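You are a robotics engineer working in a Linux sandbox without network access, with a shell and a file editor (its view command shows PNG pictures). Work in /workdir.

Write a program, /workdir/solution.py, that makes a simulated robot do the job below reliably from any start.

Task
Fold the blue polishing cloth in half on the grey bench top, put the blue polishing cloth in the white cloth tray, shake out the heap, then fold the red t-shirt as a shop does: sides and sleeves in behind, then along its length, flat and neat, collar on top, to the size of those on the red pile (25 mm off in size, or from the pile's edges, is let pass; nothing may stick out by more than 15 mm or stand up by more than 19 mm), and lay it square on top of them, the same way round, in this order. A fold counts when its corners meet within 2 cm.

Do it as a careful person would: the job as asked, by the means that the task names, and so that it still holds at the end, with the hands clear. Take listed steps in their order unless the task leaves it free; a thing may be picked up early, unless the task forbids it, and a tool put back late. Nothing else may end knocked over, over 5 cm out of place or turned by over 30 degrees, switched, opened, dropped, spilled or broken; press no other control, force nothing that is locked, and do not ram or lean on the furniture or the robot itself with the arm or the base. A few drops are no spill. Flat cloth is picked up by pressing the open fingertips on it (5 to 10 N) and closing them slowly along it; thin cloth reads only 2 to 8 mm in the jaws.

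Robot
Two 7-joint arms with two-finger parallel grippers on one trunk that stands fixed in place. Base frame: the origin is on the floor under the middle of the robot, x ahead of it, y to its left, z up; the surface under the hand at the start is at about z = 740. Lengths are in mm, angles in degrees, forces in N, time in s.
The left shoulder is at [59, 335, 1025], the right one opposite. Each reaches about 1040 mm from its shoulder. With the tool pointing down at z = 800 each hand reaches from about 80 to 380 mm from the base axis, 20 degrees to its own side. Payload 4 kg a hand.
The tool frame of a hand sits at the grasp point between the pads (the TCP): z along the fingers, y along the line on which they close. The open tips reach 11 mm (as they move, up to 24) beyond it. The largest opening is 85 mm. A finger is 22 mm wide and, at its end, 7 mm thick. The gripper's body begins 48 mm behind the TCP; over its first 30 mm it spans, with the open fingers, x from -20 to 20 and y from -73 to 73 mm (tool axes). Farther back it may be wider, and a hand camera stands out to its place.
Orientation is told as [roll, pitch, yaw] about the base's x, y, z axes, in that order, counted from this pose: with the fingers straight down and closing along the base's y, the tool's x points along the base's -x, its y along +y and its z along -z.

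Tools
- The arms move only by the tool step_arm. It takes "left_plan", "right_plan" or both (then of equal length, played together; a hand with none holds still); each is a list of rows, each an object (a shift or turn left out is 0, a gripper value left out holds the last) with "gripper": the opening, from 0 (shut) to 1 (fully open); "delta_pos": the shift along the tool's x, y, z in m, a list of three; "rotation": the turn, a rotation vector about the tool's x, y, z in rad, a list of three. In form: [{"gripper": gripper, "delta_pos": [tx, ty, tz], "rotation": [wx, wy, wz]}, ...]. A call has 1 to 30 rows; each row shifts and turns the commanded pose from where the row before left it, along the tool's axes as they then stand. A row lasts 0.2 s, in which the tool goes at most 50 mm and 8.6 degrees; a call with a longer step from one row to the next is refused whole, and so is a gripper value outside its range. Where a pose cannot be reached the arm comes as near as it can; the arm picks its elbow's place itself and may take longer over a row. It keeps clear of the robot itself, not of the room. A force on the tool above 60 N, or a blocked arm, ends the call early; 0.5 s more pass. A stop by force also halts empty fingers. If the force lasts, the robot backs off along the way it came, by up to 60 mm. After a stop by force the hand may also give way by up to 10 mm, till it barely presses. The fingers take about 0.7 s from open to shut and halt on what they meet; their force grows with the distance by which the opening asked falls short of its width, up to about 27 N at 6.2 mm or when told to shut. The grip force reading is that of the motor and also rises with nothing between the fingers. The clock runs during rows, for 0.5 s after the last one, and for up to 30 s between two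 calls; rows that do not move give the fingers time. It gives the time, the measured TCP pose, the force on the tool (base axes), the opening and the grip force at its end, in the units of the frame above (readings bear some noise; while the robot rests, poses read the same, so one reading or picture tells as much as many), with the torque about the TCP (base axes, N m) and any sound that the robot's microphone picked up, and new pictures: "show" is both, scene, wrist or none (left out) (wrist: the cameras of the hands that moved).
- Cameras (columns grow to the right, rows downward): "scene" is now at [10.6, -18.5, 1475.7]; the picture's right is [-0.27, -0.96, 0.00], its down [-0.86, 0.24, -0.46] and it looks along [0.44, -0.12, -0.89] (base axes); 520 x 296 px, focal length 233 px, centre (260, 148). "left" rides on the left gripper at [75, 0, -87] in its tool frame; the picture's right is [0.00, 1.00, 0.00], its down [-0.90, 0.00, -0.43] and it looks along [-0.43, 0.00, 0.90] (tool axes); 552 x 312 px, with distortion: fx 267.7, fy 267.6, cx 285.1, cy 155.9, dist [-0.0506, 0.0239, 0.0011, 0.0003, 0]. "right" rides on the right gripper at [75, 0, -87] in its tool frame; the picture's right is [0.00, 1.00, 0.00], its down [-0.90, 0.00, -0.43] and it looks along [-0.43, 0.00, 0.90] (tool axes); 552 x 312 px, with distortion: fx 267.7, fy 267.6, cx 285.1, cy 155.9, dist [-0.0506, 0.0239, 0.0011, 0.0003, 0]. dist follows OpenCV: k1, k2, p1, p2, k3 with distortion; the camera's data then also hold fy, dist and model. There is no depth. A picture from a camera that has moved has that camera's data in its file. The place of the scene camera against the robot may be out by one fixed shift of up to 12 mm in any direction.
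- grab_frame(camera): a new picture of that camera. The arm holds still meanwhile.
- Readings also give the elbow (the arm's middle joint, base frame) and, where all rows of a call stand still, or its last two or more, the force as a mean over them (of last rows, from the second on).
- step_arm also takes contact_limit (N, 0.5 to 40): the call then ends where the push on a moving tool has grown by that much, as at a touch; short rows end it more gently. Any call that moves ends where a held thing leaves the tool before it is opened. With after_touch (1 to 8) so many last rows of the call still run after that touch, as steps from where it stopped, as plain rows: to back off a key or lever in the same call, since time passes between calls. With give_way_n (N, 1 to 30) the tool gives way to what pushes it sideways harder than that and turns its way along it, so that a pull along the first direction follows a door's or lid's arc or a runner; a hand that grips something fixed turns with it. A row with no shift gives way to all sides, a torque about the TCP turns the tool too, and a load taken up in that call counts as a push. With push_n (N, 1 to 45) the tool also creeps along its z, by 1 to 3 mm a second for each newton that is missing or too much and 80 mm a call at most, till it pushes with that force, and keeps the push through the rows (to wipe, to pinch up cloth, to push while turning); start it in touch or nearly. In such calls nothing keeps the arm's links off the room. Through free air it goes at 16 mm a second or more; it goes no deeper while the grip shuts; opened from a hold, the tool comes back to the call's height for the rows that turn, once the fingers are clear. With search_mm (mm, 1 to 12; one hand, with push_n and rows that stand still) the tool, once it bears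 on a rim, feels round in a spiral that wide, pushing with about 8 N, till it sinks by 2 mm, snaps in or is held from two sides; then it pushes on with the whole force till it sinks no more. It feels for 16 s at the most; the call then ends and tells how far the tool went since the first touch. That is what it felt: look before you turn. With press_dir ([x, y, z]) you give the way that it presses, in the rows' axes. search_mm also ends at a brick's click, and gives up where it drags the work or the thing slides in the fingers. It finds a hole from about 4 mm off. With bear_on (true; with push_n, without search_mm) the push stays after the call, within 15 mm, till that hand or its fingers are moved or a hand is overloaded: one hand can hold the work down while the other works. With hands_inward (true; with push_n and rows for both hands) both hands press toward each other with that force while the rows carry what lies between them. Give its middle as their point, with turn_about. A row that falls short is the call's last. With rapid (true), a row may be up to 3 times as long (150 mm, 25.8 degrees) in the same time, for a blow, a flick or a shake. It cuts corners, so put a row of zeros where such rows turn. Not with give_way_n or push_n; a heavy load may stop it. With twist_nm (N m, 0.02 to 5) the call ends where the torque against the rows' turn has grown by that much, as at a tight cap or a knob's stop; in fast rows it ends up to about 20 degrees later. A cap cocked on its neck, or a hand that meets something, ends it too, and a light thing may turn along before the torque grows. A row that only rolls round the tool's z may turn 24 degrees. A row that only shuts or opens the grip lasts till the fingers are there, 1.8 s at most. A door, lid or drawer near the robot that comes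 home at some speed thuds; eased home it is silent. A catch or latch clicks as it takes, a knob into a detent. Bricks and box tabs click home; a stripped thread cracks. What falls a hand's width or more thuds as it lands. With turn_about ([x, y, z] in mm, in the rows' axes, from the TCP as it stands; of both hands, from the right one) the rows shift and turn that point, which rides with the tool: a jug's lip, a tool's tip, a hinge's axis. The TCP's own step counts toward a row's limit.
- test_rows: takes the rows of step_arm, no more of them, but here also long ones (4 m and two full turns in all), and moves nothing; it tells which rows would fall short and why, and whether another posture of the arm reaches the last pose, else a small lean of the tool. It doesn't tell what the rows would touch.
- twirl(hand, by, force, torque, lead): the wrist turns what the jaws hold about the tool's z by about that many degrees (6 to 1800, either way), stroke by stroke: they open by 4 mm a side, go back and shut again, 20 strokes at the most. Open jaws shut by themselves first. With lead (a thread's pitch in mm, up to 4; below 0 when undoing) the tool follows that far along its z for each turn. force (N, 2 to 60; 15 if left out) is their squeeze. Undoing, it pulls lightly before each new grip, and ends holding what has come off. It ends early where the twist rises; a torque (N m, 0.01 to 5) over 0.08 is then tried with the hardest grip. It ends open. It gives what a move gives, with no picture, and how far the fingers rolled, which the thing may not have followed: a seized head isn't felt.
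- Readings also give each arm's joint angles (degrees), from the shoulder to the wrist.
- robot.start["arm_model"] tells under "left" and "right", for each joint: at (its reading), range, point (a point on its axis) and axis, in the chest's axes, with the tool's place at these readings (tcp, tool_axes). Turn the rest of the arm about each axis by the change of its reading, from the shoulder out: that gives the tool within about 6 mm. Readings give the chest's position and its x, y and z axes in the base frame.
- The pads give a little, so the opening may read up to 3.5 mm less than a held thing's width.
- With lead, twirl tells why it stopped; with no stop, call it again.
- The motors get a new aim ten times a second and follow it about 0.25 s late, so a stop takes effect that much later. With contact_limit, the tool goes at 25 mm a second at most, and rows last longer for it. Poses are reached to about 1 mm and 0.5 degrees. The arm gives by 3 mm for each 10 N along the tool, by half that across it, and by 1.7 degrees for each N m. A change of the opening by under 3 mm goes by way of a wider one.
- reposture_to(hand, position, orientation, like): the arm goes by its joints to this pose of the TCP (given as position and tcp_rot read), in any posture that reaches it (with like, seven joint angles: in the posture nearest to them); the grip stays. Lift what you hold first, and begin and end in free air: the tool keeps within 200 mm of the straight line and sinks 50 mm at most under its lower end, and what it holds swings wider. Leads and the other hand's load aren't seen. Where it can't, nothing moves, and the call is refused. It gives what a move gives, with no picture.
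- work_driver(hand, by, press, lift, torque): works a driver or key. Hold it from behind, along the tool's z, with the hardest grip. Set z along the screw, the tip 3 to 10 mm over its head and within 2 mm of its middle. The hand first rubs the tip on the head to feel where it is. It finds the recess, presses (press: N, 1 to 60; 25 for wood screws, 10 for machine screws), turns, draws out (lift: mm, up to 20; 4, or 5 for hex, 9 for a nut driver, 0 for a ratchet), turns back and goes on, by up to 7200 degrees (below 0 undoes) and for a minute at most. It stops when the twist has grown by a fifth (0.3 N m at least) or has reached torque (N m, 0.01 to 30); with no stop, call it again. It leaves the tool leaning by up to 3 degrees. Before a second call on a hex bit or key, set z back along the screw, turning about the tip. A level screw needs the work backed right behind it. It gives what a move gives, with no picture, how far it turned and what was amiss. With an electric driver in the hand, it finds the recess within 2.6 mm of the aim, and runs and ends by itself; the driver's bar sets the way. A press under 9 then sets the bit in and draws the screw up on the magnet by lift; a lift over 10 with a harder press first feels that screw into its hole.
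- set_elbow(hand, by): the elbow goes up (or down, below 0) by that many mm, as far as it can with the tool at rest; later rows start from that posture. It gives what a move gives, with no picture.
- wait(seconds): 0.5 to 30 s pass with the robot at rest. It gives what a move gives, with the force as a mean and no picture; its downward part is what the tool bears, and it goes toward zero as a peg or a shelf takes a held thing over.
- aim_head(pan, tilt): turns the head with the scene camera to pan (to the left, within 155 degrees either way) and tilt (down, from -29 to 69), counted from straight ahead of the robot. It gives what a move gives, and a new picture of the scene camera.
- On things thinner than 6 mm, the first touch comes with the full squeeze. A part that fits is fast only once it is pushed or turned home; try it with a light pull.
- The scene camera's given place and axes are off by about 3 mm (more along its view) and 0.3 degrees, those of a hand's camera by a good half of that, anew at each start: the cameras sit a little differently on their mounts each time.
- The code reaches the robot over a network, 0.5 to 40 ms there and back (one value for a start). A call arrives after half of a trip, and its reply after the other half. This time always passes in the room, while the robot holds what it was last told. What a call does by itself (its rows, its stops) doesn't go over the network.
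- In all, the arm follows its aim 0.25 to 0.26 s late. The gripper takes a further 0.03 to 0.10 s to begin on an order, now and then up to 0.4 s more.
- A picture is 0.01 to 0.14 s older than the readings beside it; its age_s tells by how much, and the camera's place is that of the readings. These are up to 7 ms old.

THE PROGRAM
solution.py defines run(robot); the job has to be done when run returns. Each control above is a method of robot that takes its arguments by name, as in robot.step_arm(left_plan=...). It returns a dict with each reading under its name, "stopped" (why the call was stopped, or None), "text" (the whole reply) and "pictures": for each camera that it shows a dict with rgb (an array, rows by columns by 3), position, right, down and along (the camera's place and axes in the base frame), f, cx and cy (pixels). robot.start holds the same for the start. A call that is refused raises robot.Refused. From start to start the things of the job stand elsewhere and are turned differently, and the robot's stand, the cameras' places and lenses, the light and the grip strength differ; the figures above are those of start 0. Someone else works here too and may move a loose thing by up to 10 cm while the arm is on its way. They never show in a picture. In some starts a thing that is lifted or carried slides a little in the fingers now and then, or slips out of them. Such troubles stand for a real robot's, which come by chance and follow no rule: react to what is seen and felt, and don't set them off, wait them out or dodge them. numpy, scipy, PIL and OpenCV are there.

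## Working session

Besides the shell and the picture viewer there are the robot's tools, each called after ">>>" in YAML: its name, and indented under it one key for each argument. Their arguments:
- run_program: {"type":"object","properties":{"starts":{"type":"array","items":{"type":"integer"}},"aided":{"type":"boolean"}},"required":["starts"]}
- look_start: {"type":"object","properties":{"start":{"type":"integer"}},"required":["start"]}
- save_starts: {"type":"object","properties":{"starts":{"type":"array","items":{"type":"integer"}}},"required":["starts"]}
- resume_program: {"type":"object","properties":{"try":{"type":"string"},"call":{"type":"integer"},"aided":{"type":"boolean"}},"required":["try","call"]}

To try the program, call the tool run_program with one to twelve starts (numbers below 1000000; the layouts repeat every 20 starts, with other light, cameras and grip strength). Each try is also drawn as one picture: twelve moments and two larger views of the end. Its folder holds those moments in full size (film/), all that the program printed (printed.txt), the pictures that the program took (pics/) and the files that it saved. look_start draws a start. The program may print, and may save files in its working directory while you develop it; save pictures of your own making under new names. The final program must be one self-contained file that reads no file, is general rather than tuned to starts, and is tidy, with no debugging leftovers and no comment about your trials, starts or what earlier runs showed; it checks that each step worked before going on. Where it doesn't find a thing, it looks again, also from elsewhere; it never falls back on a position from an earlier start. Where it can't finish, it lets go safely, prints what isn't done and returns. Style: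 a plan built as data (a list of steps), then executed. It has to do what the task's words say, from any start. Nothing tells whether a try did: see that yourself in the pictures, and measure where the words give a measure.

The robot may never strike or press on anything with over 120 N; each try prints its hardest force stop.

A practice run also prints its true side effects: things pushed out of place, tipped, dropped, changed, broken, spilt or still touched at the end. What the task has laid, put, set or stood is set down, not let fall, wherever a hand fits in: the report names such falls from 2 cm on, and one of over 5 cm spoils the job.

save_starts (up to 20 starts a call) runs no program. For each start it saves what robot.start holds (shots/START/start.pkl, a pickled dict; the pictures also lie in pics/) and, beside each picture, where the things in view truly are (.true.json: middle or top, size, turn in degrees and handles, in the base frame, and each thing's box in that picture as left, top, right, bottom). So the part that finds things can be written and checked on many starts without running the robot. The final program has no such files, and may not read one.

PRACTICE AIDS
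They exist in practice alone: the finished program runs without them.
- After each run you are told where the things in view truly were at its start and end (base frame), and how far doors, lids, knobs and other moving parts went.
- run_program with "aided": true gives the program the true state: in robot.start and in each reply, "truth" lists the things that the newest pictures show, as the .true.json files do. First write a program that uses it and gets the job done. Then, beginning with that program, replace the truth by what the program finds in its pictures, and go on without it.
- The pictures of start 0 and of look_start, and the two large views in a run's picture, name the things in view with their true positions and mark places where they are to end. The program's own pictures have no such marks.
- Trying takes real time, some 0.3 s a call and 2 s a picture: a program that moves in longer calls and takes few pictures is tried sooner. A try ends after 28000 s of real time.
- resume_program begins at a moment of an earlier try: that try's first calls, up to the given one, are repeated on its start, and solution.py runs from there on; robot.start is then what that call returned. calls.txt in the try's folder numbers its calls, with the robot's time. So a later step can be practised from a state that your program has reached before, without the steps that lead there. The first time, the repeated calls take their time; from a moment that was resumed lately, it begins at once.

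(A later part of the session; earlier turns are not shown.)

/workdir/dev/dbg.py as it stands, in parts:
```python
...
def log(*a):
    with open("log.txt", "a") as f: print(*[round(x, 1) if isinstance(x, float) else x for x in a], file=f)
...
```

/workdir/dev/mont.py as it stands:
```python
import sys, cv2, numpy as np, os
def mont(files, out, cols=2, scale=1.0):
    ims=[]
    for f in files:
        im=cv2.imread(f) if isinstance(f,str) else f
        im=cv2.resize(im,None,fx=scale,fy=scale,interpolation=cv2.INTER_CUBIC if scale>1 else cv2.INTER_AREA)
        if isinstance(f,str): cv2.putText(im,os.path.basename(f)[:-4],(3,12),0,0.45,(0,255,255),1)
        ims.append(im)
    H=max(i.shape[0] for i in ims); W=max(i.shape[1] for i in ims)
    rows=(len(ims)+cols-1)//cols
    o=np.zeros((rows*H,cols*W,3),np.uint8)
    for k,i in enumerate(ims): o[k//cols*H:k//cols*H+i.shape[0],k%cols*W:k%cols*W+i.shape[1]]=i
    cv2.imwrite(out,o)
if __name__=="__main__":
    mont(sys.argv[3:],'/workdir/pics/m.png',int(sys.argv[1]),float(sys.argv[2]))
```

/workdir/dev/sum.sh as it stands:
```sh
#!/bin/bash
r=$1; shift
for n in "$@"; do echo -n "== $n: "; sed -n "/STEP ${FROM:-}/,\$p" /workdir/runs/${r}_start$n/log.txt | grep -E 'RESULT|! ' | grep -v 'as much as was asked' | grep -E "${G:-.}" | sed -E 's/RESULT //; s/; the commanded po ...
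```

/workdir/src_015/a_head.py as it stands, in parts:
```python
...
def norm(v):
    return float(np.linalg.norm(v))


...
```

>>> run_program:
  starts: [84,85,86,87,88,89,90,91,92,93,94,95]
  aided: true

```text
start 84: the program ran to its end; ended at 566 s after 241 calls; force stops 1, the hardest at 60 N; side effects: sl tray was pushed out of place; picture: runs/018_start84/film.png
truly, at the start (base frame, mm): blue polishing cloth middle [722.0, 288.0, 741.0], its own corners [[594.0, 419.0, 742.0], [589.0, 169.0, 741.0], [842.0, 162.0, 741.0], [846.0, 412.0, 741.0]], 100% lying open; grey bench top top [598.0, -165.0, 740.0], turned -90.0 degrees; white cloth tray top [350.0, 286.0, 744.0], turned -81.0 degrees; red t-shirt middle [462.0, -157.0, 794.0], its own corners (two of the hem, then the upper outer ends) [[380.0, -118.0, 742.0], [405.0, -136.0, 742.0], [374.0, -205.0, 766.0], [385.0, -198.0, 741.0]], the middle of its top edge [492.0, -167.0, 827.0], 10% lying open; white cloth tray middle [350.0, 286.0, 752.0], turned -81.0 degrees
truly, at the end (base frame, mm): blue polishing cloth middle [869.0, -570.0, 746.0], its own corners [[931.0, -442.0, 745.0], [929.0, -692.0, 745.0], [925.0, -693.0, 747.0], [926.0, -447.0, 747.0]], 53% lying open; grey bench top top [598.0, -165.0, 740.0], turned -90.0 degrees; white cloth tray top [870.0, -571.0, 744.0], turned -90.0 degrees; red t-shirt middle [552.0, -42.0, 759.0], its own corners (two of the hem, then the upper outer ends) [[797.0, 153.0, 742.0], [698.0, 109.0, 742.0], [474.0, 52.0, 760.0], [569.0, -127.0, 745.0]], the middle of its top edge [341.0, -264.0, 749.0], 34% lying open

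start 85: the program ran to its end; ended at 628 s after 257 calls; force stops 0; side effects: sl tray was pushed out of place; picture: runs/018_start85/film.png
truly, at the start (base frame, mm): blue polishing cloth middle [722.0, 288.0, 741.0], its own corners [[594.0, 419.0, 742.0], [589.0, 169.0, 741.0], [842.0, 162.0, 741.0], [846.0, 412.0, 741.0]], 100% lying open; white cloth tray top [354.0, 212.0, 744.0], turned -93.0 degrees; red t-shirt middle [462.0, -133.0, 784.0], its own corners (two of the hem, then the upper outer ends) [[368.0, -140.0, 743.0], [472.0, -114.0, 742.0], [381.0, -258.0, 752.0], [393.0, -73.0, 741.0]], the middle of its top edge [571.0, -164.0, 744.0], 12% lying open; white cloth tray middle [354.0, 212.0, 752.0], turned -93.0 degrees
truly, at the end (base frame, mm): blue polishing cloth middle [877.0, -566.0, 746.0], its own corners [[938.0, -438.0, 745.0], [938.0, -688.0, 745.0], [937.0, -687.0, 747.0], [933.0, -441.0, 747.0]], 53% lying open; grey bench top top [598.0, -165.0, 740.0], turned -90.0 degrees; white cloth tray top [876.0, -566.0, 744.0], turned -90.0 degrees; red t-shirt middle [459.0, 32.0, 748.0], its own corners (two of the hem, then the upper outer ends) [[675.0, 283.0, 742.0], [350.0, 435.0, 746.0], [595.0, 16.0, 743.0], [603.0, -246.0, 744.0]], the middle of its top edge [340.0, -232.0, 742.0], 57% lying open

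start 86: the program ran to its end; ended at 517 s after 226 calls; force stops 0; side effects: none; picture: runs/018_start86/film.png
truly, at the start (base frame, mm): blue polishing cloth middle [722.0, 288.0, 741.0], its own corners [[594.0, 419.0, 742.0], [589.0, 169.0, 741.0], [842.0, 162.0, 741.0], [846.0, 412.0, 741.0]], 100% lying open; grey bench top top [598.0, -165.0, 740.0], turned -90.0 degrees; white cloth tray top [439.0, 267.0, 744.0], turned -94.0 degrees; red t-shirt middle [478.0, -178.0, 784.0], its own corners (two of the hem, then the upper outer ends) [[572.0, -170.0, 743.0], [468.0, -196.0, 742.0], [559.0, -53.0, 752.0], [547.0, -237.0, 741.0]], the middle of its top edge [369.0, -146.0, 744.0], 12% lying open; white cloth tray middle [439.0, 267.0, 752.0], turned -94.0 degrees
truly, at the end (base frame, mm): blue polishing cloth middle [437.0, 263.0, 746.0], its own corners [[508.0, 386.0, 745.0], [486.0, 137.0, 745.0], [486.0, 137.0, 747.0], [503.0, 385.0, 747.0]], 53% lying open; grey bench top top [598.0, -165.0, 740.0], turned -90.0 degrees; white cloth tray top [441.0, 265.0, 744.0], turned -94.0 degrees; red t-shirt middle [452.0, -613.0, 799.0], its own corners (two of the hem, then the upper outer ends) [[559.0, -531.0, 793.0], [576.0, -617.0, 797.0], [560.0, -589.0, 799.0], [508.0, -589.0, 796.0]], the middle of its top edge [621.0, -599.0, 789.0], 28% lying open; white cloth tray middle [441.0, 265.0, 752.0], turned -94.0 degrees

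start 87: the program ran to its end; ended at 854 s after 365 calls; force stops 0; side effects: none; picture: runs/018_start87/film.png
truly, at the start (base frame, mm): blue polishing cloth middle [722.0, 288.0, 741.0], its own corners [[594.0, 419.0, 742.0], [589.0, 169.0, 741.0], [842.0, 162.0, 741.0], [846.0, 412.0, 741.0]], 100% lying open; grey bench top top [598.0, -165.0, 740.0], turned -90.0 degrees; white cloth tray top [414.0, 218.0, 744.0], turned -70.0 degrees; red t-shirt middle [478.0, -178.0, 784.0], its own corners (two of the hem, then the upper outer ends) [[572.0, -170.0, 743.0], [468.0, -196.0, 742.0], [559.0, -53.0, 752.0], [547.0, -237.0, 741.0]], the middle of its top edge [369.0, -146.0, 744.0], 12% lying open; white cloth tray middle [414.0, 218.0, 752.0], turned -70.0 degrees
truly, at the end (base frame, mm): blue polishing cloth middle [410.0, 229.0, 746.0], its own corners [[424.0, 370.0, 745.0], [510.0, 136.0, 745.0], [506.0, 136.0, 747.0], [418.0, 366.0, 747.0]], 54% lying open; grey bench top top [598.0, -165.0, 740.0], turned -90.0 degrees; white cloth tray top [414.0, 223.0, 744.0], turned -70.0 degrees; red t-shirt middle [468.0, -534.0, 802.0], its own corners (two of the hem, then the upper outer ends) [[615.0, -525.0, 795.0], [571.0, -619.0, 794.0], [561.0, -555.0, 807.0], [546.0, -518.0, 798.0]], the middle of its top edge [612.0, -583.0, 789.0], 26% lying open; white cloth tray middle [414.0, 223.0, 752.0], turned -70.0 degrees

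start 88: the program ran to its end; ended at 585 s after 259 calls; force stops 0; side effects: none; picture: runs/018_start88/film.png
truly, at the start (base frame, mm): blue polishing cloth middle [722.0, 288.0, 741.0], its own corners [[594.0, 419.0, 742.0], [589.0, 170.0, 741.0], [842.0, 163.0, 741.0], [846.0, 412.0, 741.0]], 100% lying open; grey bench top top [598.0, -165.0, 740.0], turned -90.0 degrees; white cloth tray top [349.0, 229.0, 744.0], turned -94.0 degrees; red t-shirt middle [478.0, -153.0, 794.0], its own corners (two of the hem, then the upper outer ends) [[560.0, -192.0, 742.0], [535.0, -175.0, 742.0], [566.0, -105.0, 766.0], [555.0, -112.0, 741.0]], the middle of its top edge [448.0, -144.0, 827.0], 10% lying open; white cloth tray middle [349.0, 229.0, 752.0], turned -94.0 degrees
truly, at the end (base frame, mm): blue polishing cloth middle [346.0, 221.0, 746.0], its own corners [[411.0, 351.0, 745.0], [410.0, 102.0, 745.0], [388.0, 91.0, 747.0], [407.0, 340.0, 747.0]], 54% lying open; grey bench top top [598.0, -165.0, 740.0], turned -90.0 degrees; white cloth tray top [348.0, 228.0, 744.0], turned -94.0 degrees; red t-shirt middle [396.0, -578.0, 801.0], its own corners (two of the hem, then the upper outer ends) [[540.0, -534.0, 793.0], [500.0, -668.0, 810.0], [473.0, -542.0, 803.0], [475.0, -592.0, 792.0]], the middle of its top edge [559.0, -580.0, 794.0], 26% lying open; white cloth tray middle [348.0, 228.0, 752.0], turned -94.0 degrees

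start 89: the program ran to its end; ended at 646 s after 262 calls; force stops 0; side effects: sl tray was pushed out of place; picture: runs/018_start89/film.png
truly, at the start (base frame, mm): blue polishing cloth middle [722.0, 288.0, 741.0], its own corners [[594.0, 419.0, 742.0], [589.0, 169.0, 741.0], [842.0, 162.0, 741.0], [846.0, 412.0, 741.0]], 100% lying open; white cloth tray top [411.0, 205.0, 744.0], turned -113.0 degrees; red t-shirt middle [462.0, -133.0, 784.0], its own corners (two of the hem, then the upper outer ends) [[368.0, -140.0, 743.0], [472.0, -114.0, 742.0], [381.0, -258.0, 752.0], [393.0, -73.0, 741.0]], the middle of its top edge [571.0, -164.0, 744.0], 12% lying open; white cloth tray middle [411.0, 205.0, 752.0], turned -113.0 degrees
truly, at the end (base frame, mm): blue polishing cloth middle [862.0, -570.0, 746.0], its own corners [[923.0, -442.0, 745.0], [922.0, -691.0, 745.0], [922.0, -691.0, 747.0], [918.0, -443.0, 747.0]], 53% lying open; grey bench top top [598.0, -165.0, 740.0], turned -90.0 degrees; white cloth tray top [869.0, -572.0, 744.0], turned -90.0 degrees; red t-shirt middle [491.0, 49.0, 746.0], its own corners (two of the hem, then the upper outer ends) [[751.0, 358.0, 744.0], [317.0, 437.0, 745.0], [278.0, -48.0, 741.0], [708.0, -86.0, 748.0]], the middle of its top edge [439.0, -193.0, 742.0], 84% lying open

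start 90: the program ran to its end; ended at 587 s after 247 calls; force stops 0; side effects: sl tray was pushed out of place; picture: runs/018_start90/film.png
truly, at the start (base frame, mm): blue polishing cloth middle [722.0, 288.0, 741.0], its own corners [[594.0, 419.0, 742.0], [589.0, 169.0, 741.0], [842.0, 162.0, 741.0], [846.0, 412.0, 741.0]], 100% lying open; white cloth tray top [400.0, 196.0, 744.0], turned -70.0 degrees; red t-shirt middle [462.0, -157.0, 794.0], its own corners (two of the hem, then the upper outer ends) [[380.0, -118.0, 742.0], [405.0, -136.0, 742.0], [374.0, -205.0, 766.0], [385.0, -198.0, 741.0]], the middle of its top edge [492.0, -167.0, 827.0], 10% lying open; white cloth tray middle [400.0, 196.0, 752.0], turned -70.0 degrees
truly, at the end (base frame, mm): blue polishing cloth middle [869.0, -569.0, 746.0], its own corners [[931.0, -439.0, 745.0], [933.0, -689.0, 745.0], [928.0, -690.0, 747.0], [921.0, -444.0, 747.0]], 53% lying open; grey bench top top [598.0, -165.0, 740.0], turned -90.0 degrees; white cloth tray top [871.0, -571.0, 744.0], turned -90.0 degrees; red t-shirt middle [584.0, 40.0, 755.0], its own corners (two of the hem, then the upper outer ends) [[721.0, 319.0, 742.0], [605.0, 179.0, 762.0], [357.0, -274.0, 755.0], [742.0, 273.0, 771.0]], the middle of its top edge [609.0, -28.0, 755.0], 37% lying open

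start 91: the program ran to its end; ended at 632 s after 252 calls; force stops 0; side effects: sl tray was pushed out of place; picture: runs/018_start91/film.png
truly, at the start (base frame, mm): blue polishing cloth middle [722.0, 288.0, 741.0], its own corners [[594.0, 419.0, 742.0], [589.0, 169.0, 741.0], [842.0, 162.0, 741.0], [846.0, 412.0, 741.0]], 100% lying open; grey bench top top [598.0, -165.0, 740.0], turned -90.0 degrees; white cloth tray top [369.0, 262.0, 744.0], turned -89.0 degrees; red t-shirt middle [462.0, -133.0, 784.0], its own corners (two of the hem, then the upper outer ends) [[368.0, -140.0, 743.0], [472.0, -114.0, 742.0], [381.0, -258.0, 752.0], [393.0, -73.0, 741.0]], the middle of its top edge [571.0, -164.0, 744.0], 12% lying open; white cloth tray middle [369.0, 262.0, 752.0], turned -89.0 degrees
truly, at the end (base frame, mm): blue polishing cloth middle [872.0, -561.0, 746.0], its own corners [[931.0, -431.0, 745.0], [936.0, -680.0, 745.0], [928.0, -685.0, 747.0], [926.0, -436.0, 747.0]], 55% lying open; grey bench top top [598.0, -165.0, 740.0], turned -90.0 degrees; white cloth tray top [875.0, -567.0, 744.0], turned -90.0 degrees; red t-shirt middle [564.0, 50.0, 757.0], its own corners (two of the hem, then the upper outer ends) [[780.0, 169.0, 743.0], [605.0, 174.0, 775.0], [328.0, -271.0, 762.0], [683.0, 298.0, 747.0]], the middle of its top edge [409.0, 59.0, 742.0], 34% lying open

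start 92: the program ran to its end; ended at 572 s after 242 calls; force stops 0; side effects: none; picture: runs/018_start92/film.png
truly, at the start (base frame, mm): blue polishing cloth middle [722.0, 288.0, 741.0], its own corners [[594.0, 419.0, 742.0], [589.0, 170.0, 741.0], [842.0, 163.0, 741.0], [846.0, 412.0, 741.0]], 100% lying open; white cloth tray top [390.0, 195.0, 744.0], turned -98.0 degrees; red t-shirt middle [462.0, -132.0, 784.0], its own corners (two of the hem, then the upper outer ends) [[368.0, -140.0, 743.0], [472.0, -114.0, 742.0], [381.0, -258.0, 752.0], [393.0, -73.0, 741.0]], the middle of its top edge [571.0, -164.0, 744.0], 12% lying open; white cloth tray middle [390.0, 195.0, 752.0], turned -98.0 degrees
truly, at the end (base frame, mm): blue polishing cloth middle [388.0, 204.0, 746.0], its own corners [[467.0, 322.0, 745.0], [429.0, 75.0, 745.0], [428.0, 74.0, 746.0], [461.0, 319.0, 747.0]], 54% lying open; grey bench top top [598.0, -165.0, 740.0], turned -90.0 degrees; white cloth tray top [388.0, 202.0, 744.0], turned -99.0 degrees; red t-shirt middle [421.0, -529.0, 799.0], its own corners (two of the hem, then the upper outer ends) [[541.0, -476.0, 789.0], [584.0, -597.0, 795.0], [486.0, -479.0, 804.0], [517.0, -547.0, 803.0]], the middle of its top edge [601.0, -515.0, 789.0], 28% lying open; white cloth tray middle [388.0, 202.0, 752.0], turned -99.0 degrees

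start 93: the program ran to its end; ended at 1332 s after 637 calls; force stops 0; side effects: sl tray was pushed out of place; picture: runs/018_start93/film.png
truly, at the start (base frame, mm): blue polishing cloth middle [722.0, 288.0, 741.0], its own corners [[594.0, 419.0, 742.0], [589.0, 170.0, 741.0], [842.0, 163.0, 741.0], [846.0, 412.0, 741.0]], 100% lying open; white cloth tray top [483.0, 169.0, 744.0], turned -91.0 degrees; red t-shirt middle [462.0, -132.0, 784.0], its own corners (two of the hem, then the upper outer ends) [[368.0, -140.0, 743.0], [472.0, -114.0, 742.0], [381.0, -258.0, 752.0], [393.0, -73.0, 741.0]], the middle of its top edge [571.0, -164.0, 744.0], 12% lying open; white cloth tray middle [483.0, 169.0, 752.0], turned -91.0 degrees
truly, at the end (base frame, mm): blue polishing cloth middle [817.0, 83.0, 753.0], its own corners [[927.0, 133.0, 741.0], [785.0, 112.0, 741.0], [754.0, -41.0, 741.0], [789.0, 1.0, 748.0]], 34% lying open; grey bench top top [598.0, -165.0, 740.0], turned -90.0 degrees; white cloth tray top [491.0, 222.0, 744.0], turned -90.0 degrees; red t-shirt middle [462.0, -132.0, 784.0], its own corners (two of the hem, then the upper outer ends) [[368.0, -140.0, 743.0], [472.0, -114.0, 742.0], [381.0, -258.0, 752.0], [393.0, -73.0, 741.0]], the middle of its top edge [571.0, -164.0, 744.0], 12% lying open; white cloth tray middle [491.0, 222.0, 752.0], turned -90.0 degrees

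start 94: the program ran to its end; ended at 512 s after 230 calls; force stops 0; side effects: none; picture: runs/018_start94/film.png
truly, at the start (base frame, mm): blue polishing cloth middle [722.0, 288.0, 741.0], its own corners [[594.0, 419.0, 742.0], [589.0, 169.0, 741.0], [842.0, 162.0, 741.0], [846.0, 412.0, 741.0]], 100% lying open; grey bench top top [598.0, -165.0, 740.0], turned -90.0 degrees; white cloth tray top [472.0, 288.0, 744.0], turned -88.0 degrees; red t-shirt middle [478.0, -178.0, 784.0], its own corners (two of the hem, then the upper outer ends) [[572.0, -170.0, 743.0], [468.0, -196.0, 742.0], [559.0, -53.0, 752.0], [547.0, -237.0, 741.0]], the middle of its top edge [369.0, -146.0, 744.0], 12% lying open; white cloth tray middle [472.0, 288.0, 752.0], turned -88.0 degrees
truly, at the end (base frame, mm): blue polishing cloth middle [468.0, 290.0, 746.0], its own corners [[523.0, 421.0, 745.0], [534.0, 172.0, 745.0], [532.0, 173.0, 747.0], [518.0, 418.0, 747.0]], 53% lying open; grey bench top top [598.0, -165.0, 740.0], turned -90.0 degrees; white cloth tray top [471.0, 290.0, 744.0], turned -88.0 degrees; red t-shirt middle [442.0, -543.0, 800.0], its own corners (two of the hem, then the upper outer ends) [[619.0, -490.0, 789.0], [552.0, -632.0, 798.0], [512.0, -554.0, 793.0], [529.0, -522.0, 798.0]], the middle of its top edge [598.0, -620.0, 789.0], 29% lying open; white cloth tray middle [471.0, 290.0, 752.0], turned -88.0 degrees; folded red t-shirt middle [456.0, -540.0, 777.0], turned -104.0 degrees

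start 95: the program ran to its end; ended at 841 s after 355 calls; force stops 0; side effects: none; picture: runs/018_start95/film.png
truly, at the start (base frame, mm): blue polishing cloth middle [722.0, 288.0, 741.0], its own corners [[594.0, 419.0, 742.0], [589.0, 169.0, 741.0], [842.0, 162.0, 741.0], [846.0, 412.0, 741.0]], 100% lying open; grey bench top top [598.0, -165.0, 740.0], turned -90.0 degrees; white cloth tray top [368.0, 244.0, 744.0], turned -98.0 degrees; red t-shirt middle [462.0, -133.0, 784.0], its own corners (two of the hem, then the upper outer ends) [[368.0, -140.0, 743.0], [472.0, -114.0, 742.0], [381.0, -258.0, 752.0], [393.0, -73.0, 741.0]], the middle of its top edge [571.0, -164.0, 744.0], 12% lying open; white cloth tray middle [368.0, 244.0, 752.0], turned -98.0 degrees
truly, at the end (base frame, mm): blue polishing cloth middle [363.0, 252.0, 746.0], its own corners [[443.0, 370.0, 745.0], [404.0, 123.0, 745.0], [401.0, 123.0, 747.0], [436.0, 368.0, 747.0]], 54% lying open; grey bench top top [598.0, -165.0, 740.0], turned -90.0 degrees; white cloth tray top [365.0, 249.0, 744.0], turned -98.0 degrees; red t-shirt middle [450.0, -553.0, 800.0], its own corners (two of the hem, then the upper outer ends) [[625.0, -512.0, 794.0], [562.0, -629.0, 803.0], [551.0, -574.0, 802.0], [514.0, -560.0, 792.0]], the middle of its top edge [600.0, -608.0, 792.0], 29% lying open; white cloth tray middle [365.0, 249.0, 752.0], turned -98.0 degrees
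```

```bash
cd /workdir && G='RESULT [0-9]|span|neck|flat|FAILED|wider|! ' W=70 dev/sum.sh 018 84 85 86 87 88 89 90 91 92 94 95 | sed 's/span //g'
```

```text
== 84: 720;731;neck 6.8 -32 area 136 down;735;713;653; ! stopped in row 23 (left hand): the held thing left the tool;FAILED shake_out the robot stopped (stopped in row 23 (left hand): the;667;687;663; ! stopped in row 26 (left hand): the force on the tool passed its lim;FAILED shake_out the robot stopped (stopped in row 26 (left hand): the;645;680;
== 85: 688;710;734;neck 4.4 -31 area 199 down;727;693;722;neck 6.5 61 area 187 down;716;704;686;704;neck 6.7 66 area 194 down;
== 86: 755;neck 3.1 -41 area 205 up;wider 9.2 376;flat 2.2 -94 up hem -673 26 478 area 309;
== 87: 734;751;neck 2.8 52 area 185 down;687;727;neck 3.7 47 area 192 down;698;721;neck 6.1 32 area 179 down;576;732;neck 2.6 -47 area 183 up;wider 5.2 370;flat 1.9 -91 up hem -633 29 478 area 275; ! left short: row 24 (row 24: joint 4 at its end ; short by 9.0 mm an; ! left short: row 1 (row 1: joint 4 at its end ; short by 4.0 mm and ;
== 88: 695;745;neck 4.2 -39 area 230 up;wider 8.9 334;flat 1.8 -95 up hem -675 3.3 399 area 277;wider 4.4 334;flat 2.6 -94 up hem -668 28 426 area 288;
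== 89: 675;706;684;683;neck 6.9 50 area 135 down;711;705;691;neck 4.2 40 area 203 up;wider 7.3 344;flat 5.4 -94 up hem -646 79 465 area 300;wider 5.3 354;flat 5.0 -91 up hem -643 66 463 area 299;wider 6.7 350;flat 7.0 -89 up hem -620 102 462 area 293;FAILED lay_flat the t-shirt does not come to lie flat;
== 90: 735;753;neck 2.6 41 area 228 down;722;759;neck 2.8 -43 area 224 down;715;648;679;759;neck 2.3 -38 area 232 down;714;
== 91: 677;743;neck 3.1 -42 area 239 down;704;752;neck 3.8 43 area 235 down;704;718;neck 4.2 -41 area 236 down;681;748;neck 4.6 45 area 216 down;710;
== 92: 742;neck 3.3 -42 area 225 up;wider 1.2 331;flat 2.7 -95 up hem -669 27 420 area 279;wider 7.8 353;flat 3.5 -97 up hem -667 32 426 area 284;
== 94: 759;neck 3.7 -41 area 222 up;wider 0.5 351;flat 2.4 -93 up hem -667 33 469 area 298;
== 95: 752;neck 4.4 -41 area 217 up;722;699;726;neck 4.3 -36 area 212 down;718;736;neck 3.8 40 area 207 down;770;neck 3.6 -42 area 223 up;wider 1.2 363;flat 2.4 -95 up hem -662 38 469 area 305; ! left short: row 28 (row 28: the arm is stretched; short by 7.0 mm a; ! left short: row 4 (row 4: joint 4 at its end ; short by 5.0 mm and ;
```

```bash
cd /workdir && G='strip|mid|packet|pat |neat' W=130 dev/sum.sh 018 86 87 88 92 94 95; cd dev; python pv.py 018 86 87 88 92 94 95
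```

```text
== 86: strip (-12,-14) [141. 139. 136. 138. 141.] [284. 272. 266. 270. 274.] top 766;mid 80 held 8.2 7.6 7.4 6.7 apart 130;packet off [ -8. 2. -13. -5.] size [10. 9.] widths [271. 269. 280. 285.] top 837;pat 795 837;pat 792 837;pat 795 837;pat 797 837;pat 797 836;pat 797 826;pat 797 825;pat 797 825;packet off [ -8. 2. -14. -1.] size [10. 13.] widths [272. 273. 286. 290.] top 825;
== 87: strip (-12,-14) [130. 132. 135. 133. 133.] [276. 260. 259. 266. 287.] top 767;mid 64 held 5.9 7.3 4.8 6.7 apart 98;packet off [-5. 6. 5. -3.] size [11. -7.] widths [268. 265. 267. 270.] top 844;pat 796 845;pat 792 845;pat 796 845;pat 797 844;pat 798 844;pat 799 843;pat 800 841;pat 796 841;packet off [-8. 5. 5. 1.] size [13. -4.] widths [273. 266. 266. 272.] top 841;
== 88: strip (-12,-14) [132. 131. 136. 138. 139.] [267. 263. 271. 277. 287.] top 764;mid 64 held 7.0 6.0 6.0 4.4 apart 114;packet off [-4. 2. -1. -2.] size [ 5. -2.] widths [276. 264. 266. 266.] top 833;pat 795 833;pat 795 833;pat 792 831;pat 796 830;pat 796 829;pat 797 828;pat 799 827;pat 798 828;packet off [-5. -4. -2. -0.] size [1. 2.] widths [278. 270. 266. 272.] top 828;
== 92: strip (-4,-6) [151. 151. 153. 153. 155.] [275. 266. 267. 271. 281.] top 772;mid 80 held 6.7 9.6 6.2 9.6 apart 130;packet off [ -4. 8. -11. 10.] size [12. 21.] widths [271. 265. 281. 295.] top 828;not neat;pat 793 828;pat 794 828;pat 797 828;pat 796 825;pat 798 825;pat 797 824;pat 798 824;pat 795 823;packet off [ -6. 6. -11. 11.] size [13. 22.] widths [268. 269. 283. 297.] top 823;not neat;
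== 94: strip (-4,-6) [145. 145. 147. 149. 149.] [285. 281. 284. 287. 293.] top 763;mid 64 held 4.4 6.9 4.0 6.6 apart 114;packet off [ -4. 6. -27. 5.] size [ 9. 31.] widths [288. 289. 292. 300.] top 830;not neat;pat 791 828;pat 792 828;pat 796 828;pat 796 827;pat 795 827;pat 797 827;pat 798 825;pat 797 824;packet off [ -3. 3. -24. 5.] size [ 6. 29.] widths [291. 293. 296. 300.] top 824;not neat;
== 95: strip (-4,-6) [132. 122. 124. 129. 134.] [286. 270. 268. 276. 290.] top 766;mid 64 held 8.6 8.6 7.2 7.1 apart 130;packet off [ -4. -3. -11. 10.] size [ 1. 21.] widths [279. 282. 285. 295.] top 832;pat 795 831;pat 792 831;pat 796 831;pat 796 831;pat 797 831;pat 796 826;pat 797 824;pat 796 824;packet off [ -5. -3. -12. 13.] size [ 2. 25.] widths [279. 283. 287. 297.] top 824;
```

View /workdir/pics/m.png

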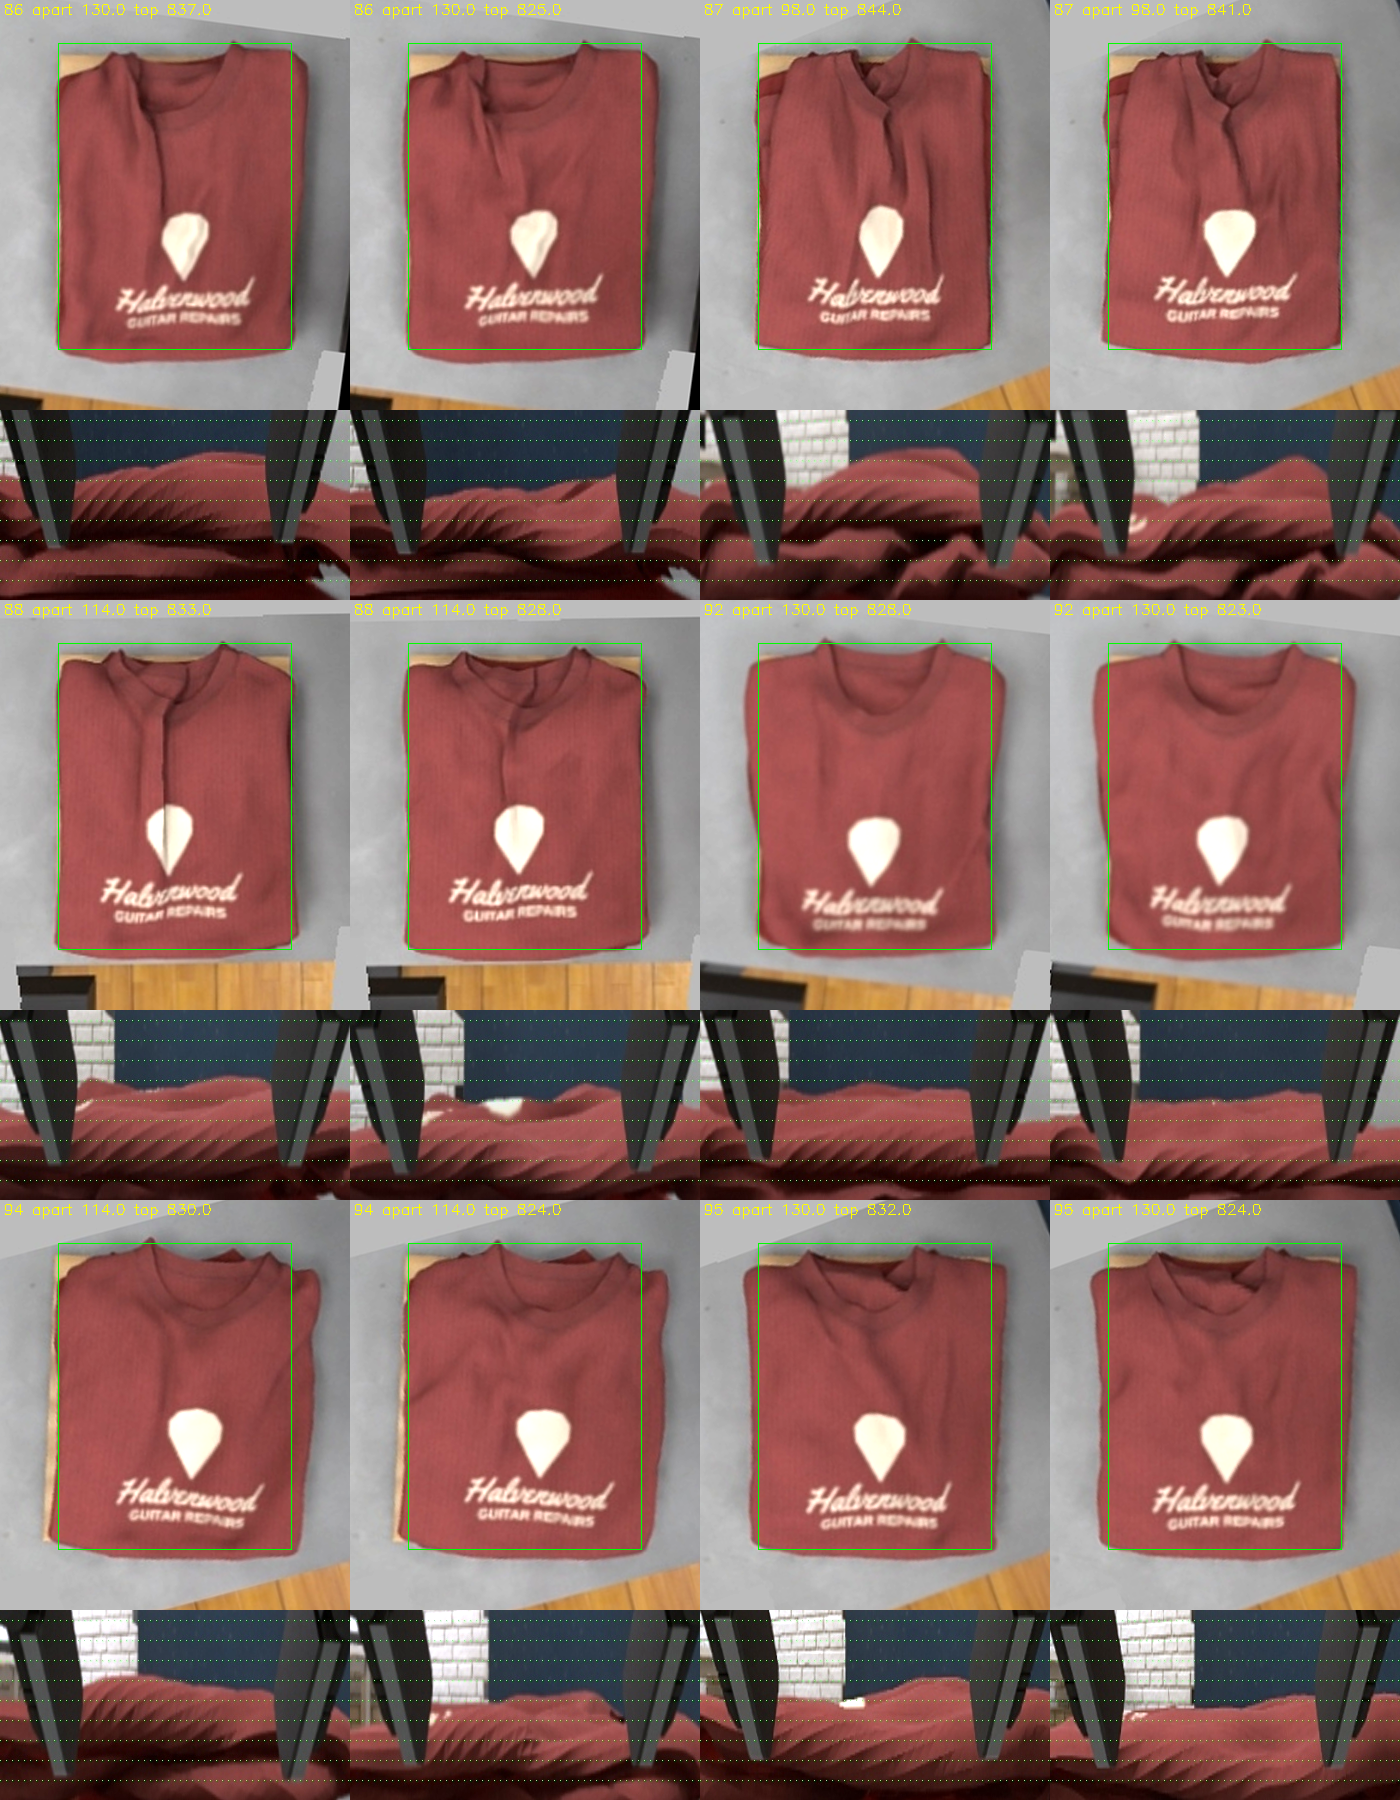

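```bash
cd /workdir && cat > dev/dstat.py <<'E'
import sys,re,numpy as np,glob
for d in sorted(glob.glob(f'/workdir/runs/{sys.argv[1]}_start*')):
    out=[];C=None
    for l in open(d+'/log.txt'):
        m=re.match(r'.*T shirt (\S+) neck (\S+)',l)
        if m: C=np.array(eval(m[1]),float)[:,:2]
        if l.startswith('RESULT span'):
            e=np.array([350,-270.]); D=np.linalg.norm(C-e,axis=1); i=D.argmin(); o=np.argsort(-D)
            out.append(f"{'hHSs'[i]}{D[i]:.0f}>{'hHSs'[o[0]]}{D[o[0]]:.0f},{'hHSs'[o[1]]}{D[o[1]]:.0f}={float(l.split()[-1]):.0f}")
        if l.startswith('RESULT width'): out.append('w%.0f'%float(l.split()[-1]))
        if l.startswith('RESULT neck'): p=l.split(); out.append(f"[{p[2]} {float(p[3]):.0f} {p[-1]}]")
        if 'FAILED shake' in l: out.append('FAIL')
    print(d[-2:],' '.join(out))
E
python dev/dstat.py 018; python dev/dstat.py 015
```

```text
84 S23>h700,s498=721 h8>S655,s504=732 w735 [6.8 -32 down] s19>H708,S668=736 H34>s576,S547=714 s101>H572,h520=653 FAIL s37>H614,S526=667 H10>s603,S494=688 s148>H647,h594=664 FAIL H77>s534,S379=646 s262>h615,H515=680
85 S19>s627,h581=689 s22>S677,H667=710 S23>h685,s603=734 w743 [4.4 -32 down] s14>H670,S666=728 H80>s570,S555=693 s204>H677,h586=723 w728 [6.5 62 down] h23>S667,s506=717 S258>H649,h643=704 h30>s486,S451=686 s256>H668,h533=704 w711 [6.7 66 down]
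86 S21>h717,s638=755 w794 [3.1 -42 up]
87 S78>h665,s591=734 h12>S714,s514=751 w740 [2.8 52 down] S60>h679,s580=688 h19>S673,s506=728 w746 [3.7 47 down] S43>h687,s602=699 h14>S659,s527=722 w746 [6.1 32 down] H23>S533,h240=576 S51>h715,s540=733 w740 [2.6 -48 up]
88 h71>S686,H437=696 S22>h720,s639=746 w768 [4.2 -40 up]
89 S13>s633,h574=675 s13>H670,S655=707 H17>s557,S463=684 s168>H668,h566=683 w729 [6.9 51 down] S16>s680,h653=711 s11>H632,S549=705 H72>s657,h448=691 w712 [4.2 41 up]
90 S44>h696,s484=736 h8>S744,s534=754 w774 [2.6 41 down] S34>s668,h657=722 s20>H759,S598=760 w784 [2.8 -44 down] S17>h698,s679=715 h17>S576,H376=648 S28>s631,h621=679 s21>H731,S601=760 w773 [2.3 -39 down] S8>h696,s670=714
91 S14>s638,h635=678 s11>H719,S668=743 w762 [3.1 -42 down] S38>h675,s652=704 h30>S738,s520=752 w748 [3.8 43 down] S17>s677,h617=704 s3>H702,S625=719 w726 [4.2 -41 down] S59>h662,s625=682 h11>S735,s507=748 w770 [4.6 46 down] S22>s658,h615=710
92 S17>h697,s566=742 w732 [3.3 -43 up]
93 
94 S29>h724,s635=760 w772 [3.7 -42 up]
95 S16>h725,s626=753 w748 [4.4 -41 up] s16>H648,S572=722 H47>s674,h441=700 s10>H677,S631=727 w709 [4.3 -36 down] S13>h699,s668=718 h40>S728,H407=736 w733 [3.8 41 down] S8>h750,s649=771 w766 [3.6 -43 up]
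44 S69>h155,H145=297 S52>h675,s493=713 h94>S649,s358=753 w782 [3.4 41 204.1] S214>h721,H620=689 h13>S733,s518=759 w772 [6.8 -40 122.6] h50>S726,s436=738 w737 [6.6 -55 160.3] h50>S722,s445=779 w787 [2.3 41 205.5]
45 S33>s202,H198=296 S16>h667,s619=688 h20>S570,s462=692 S152>h643,H574=684 FAIL S152>h643,H574=683 S135>h710,H577=743 h8>S682,s523=733 w740 [6.4 -56 186.0] h49>S736,s462=763 w767 [6.9 40 137.5] h37>S737,s471=720 w708 [6.7 -37 114.5] h31>S694,s458=667 H7>s547,S494=712 s258>h617,H588=648 h23>S698,s509=718 w740 [5.0 42 239.1] h64>S717,s445=758 w750 [5.2 44 194.1] h38>S741,s494=773 w781 [7.0 40 155.8] h19>S758,s492=582 FAIL H12>s757,S456=770 H23>s741,S439=764 w785 [2.5 41 232.6]
46 H139>S301,h243=257 S30>h690,s640=737 h15>S742,s475=751 w758 [2.8 42 215.0] S258>h757,H681=765 h4>S738,s446=742 S19>h671,s667=712 w724 [4.7 38 98.2] S29>h711,s638=621 w656 [6.6 -10 213.2] S31>h769,s704=748 w750 [5.2 -63 158.7] S64>h740,s575=605 s15>S645,H629=682 S31>h695,s657=726 w752 [3.8 -42 239.5]
47 H139>S301,h243=259 S32>h682,s637=723 h8>S728,s505=746 w743 [7.3 -45 144.8] h43>S718,s483=595 H20>s710,S535=742 s22>S657,H601=679 S11>s674,h542=710 w703 [7.0 5 208.3] S14>s687,h635=733 FAIL S15>s695,h634=746 s20>H772,S697=768 w775 [3.1 -39 230.0]
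48 H208>S272,s258=261 h71>S678,H422=699 S23>h716,s690=728 w709 [4.8 17 110.4] S17>h698,s670=676 FAIL S13>h707,s670=734 S16>h717,s584=765 w763 [2.3 -36 210.8]
49 S33>s202,H198=301 S18>h631,s623=665 s15>H703,S670=704 H4>s740,S513=763 w785 [1.9 41 225.4] s284>H600,h517=400 H4>s724,S505=746 w771 [3.1 41 220.8]
50 S69>h155,H146=298 S51>h720,s525=733 h9>S746,s557=775 w794 [3.3 41 216.6] s301>h655,H615=649 h36>S556,s513=712 S283>h655,H618=704 h145>S632,s593=654 s87>H609,h510=633 H14>s673,S524=703 w737 [4.2 51 232.7]
51 
52 S33>s202,H198=294 S21>h720,s547=750 w741 [2.7 -46 221.5] s306>H636,h498=458 H18>s715,S439=758 w790 [2.8 40 231.5]
53 S33>s202,H198=299 S13>h727,s600=753 w750 [3.1 -44 229.0] s286>H599,h485=405 H11>s674,S398=732 s130>H683,h541=709 H9>s692,S504=716 w758 [2.9 40 233.1]
54 
55 S33>s202,H198=297 S10>h685,s621=706 h17>S677,s461=702 S29>h662,H452=686 w732 [3.6 -59 163.2] S15>h713,H511=679 w665 [7.2 -10 221.3] s257>h672,H668=714 w715 [7.2 -18 168.1] s201>h705,H636=714 H25>s611,S512=718 s109>H636,h538=670 H39>s674,S433=702 w725 [5.3 22 223.6] H13>s693,S475=704 w685 [7.0 -7 202.3] S9>s686,h643=702 w725 [3.3 -38 188.2] S23>s642,h630=734 S26>h755,s621=783 w794 [2.4 -42 211.6]
```

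```bash
cd /workdir/dev && python tv.py 0.6 6 $(for i in 1 2 3 4 5 6; do echo 018:91:$i; done) $(for i in 1 2 3 4 5 6; do echo 018:84:$i; done)  $(for i in 1 2 3 4 5 6 7 8 9 10 11 12; do echo 018:85:$i; done)
```

```text
(no output)
```

View /workdir/pics/m.png

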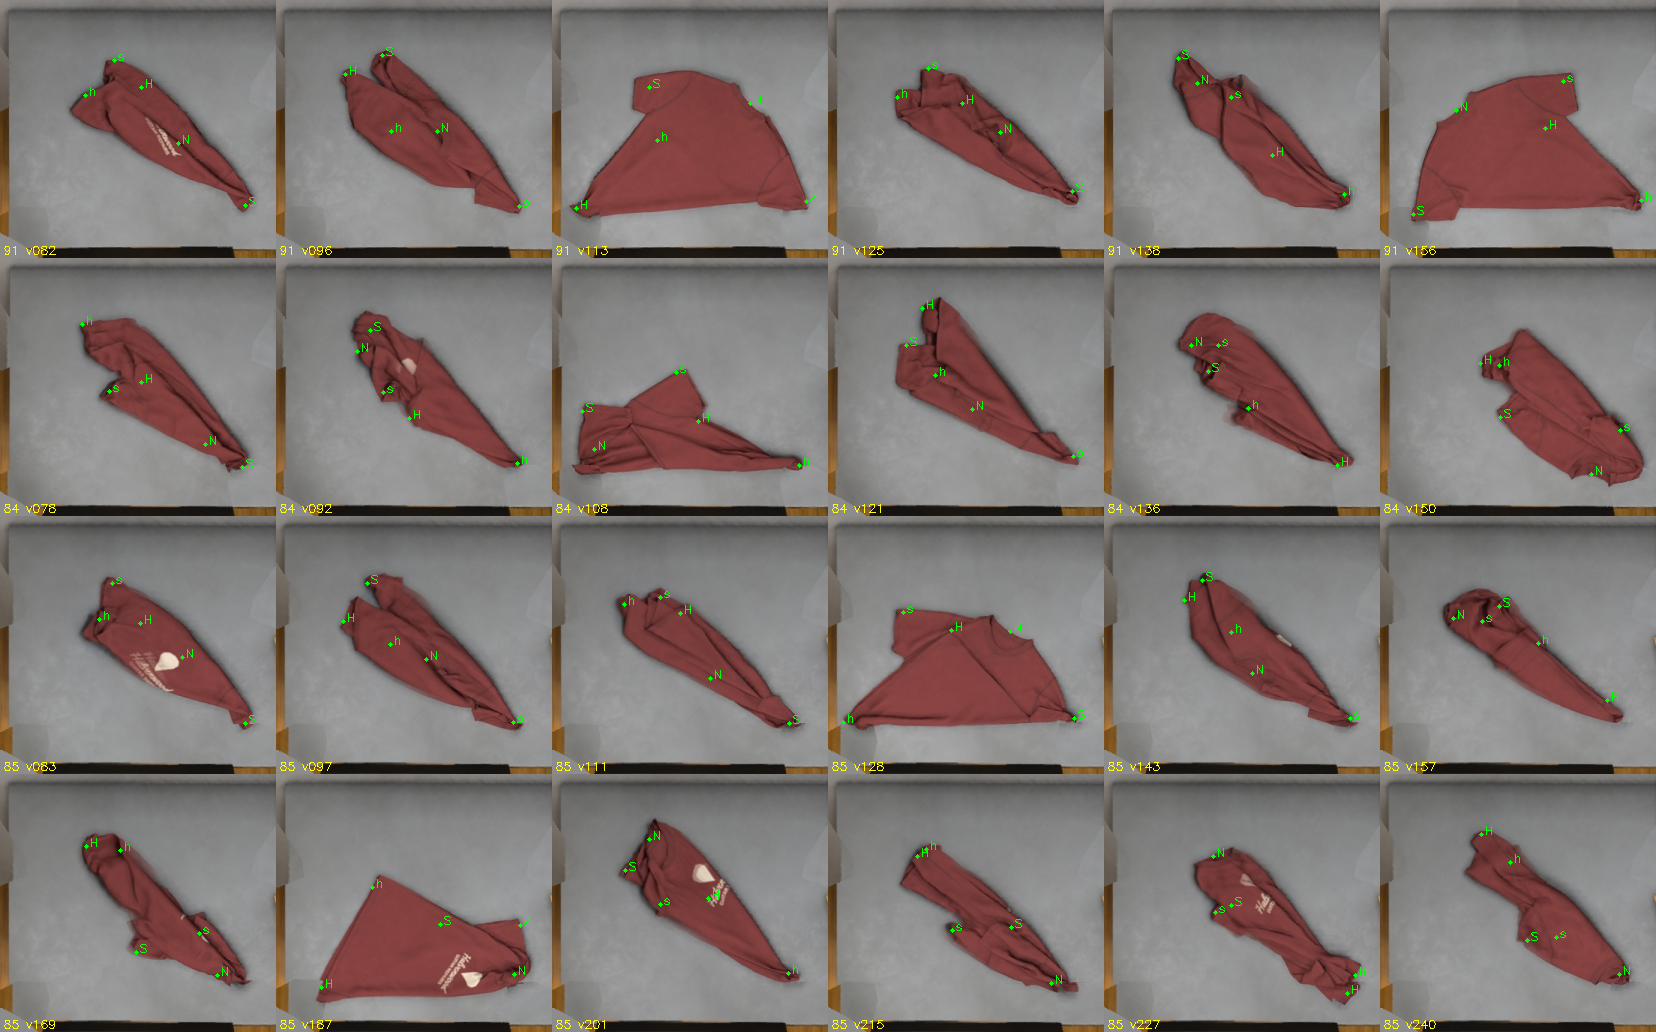

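```bash
cd /workdir && cat > dev/fv.sh <<'E'
#!/bin/bash
# views before and after each spread: fv.sh run scale cols starts...
r=$1; s=$2; c=$3; shift 3; cd /workdir
a=$(for n in "$@"; do awk -v r=$r -v n=$n '/see v[0-9]*_shirt/{v=substr($2,1,4)} /STEP lay_flat/||/RESULT flat/{print r":"n":"v}' runs/${r}_start$n/log.txt; done)
cd dev; python tv.py $s $c $a
E
chmod +x dev/fv.sh; H0=40 dev/fv.sh 018 0.68 5 86 87 88 89 92 94 95
```

```text
(no output)
```

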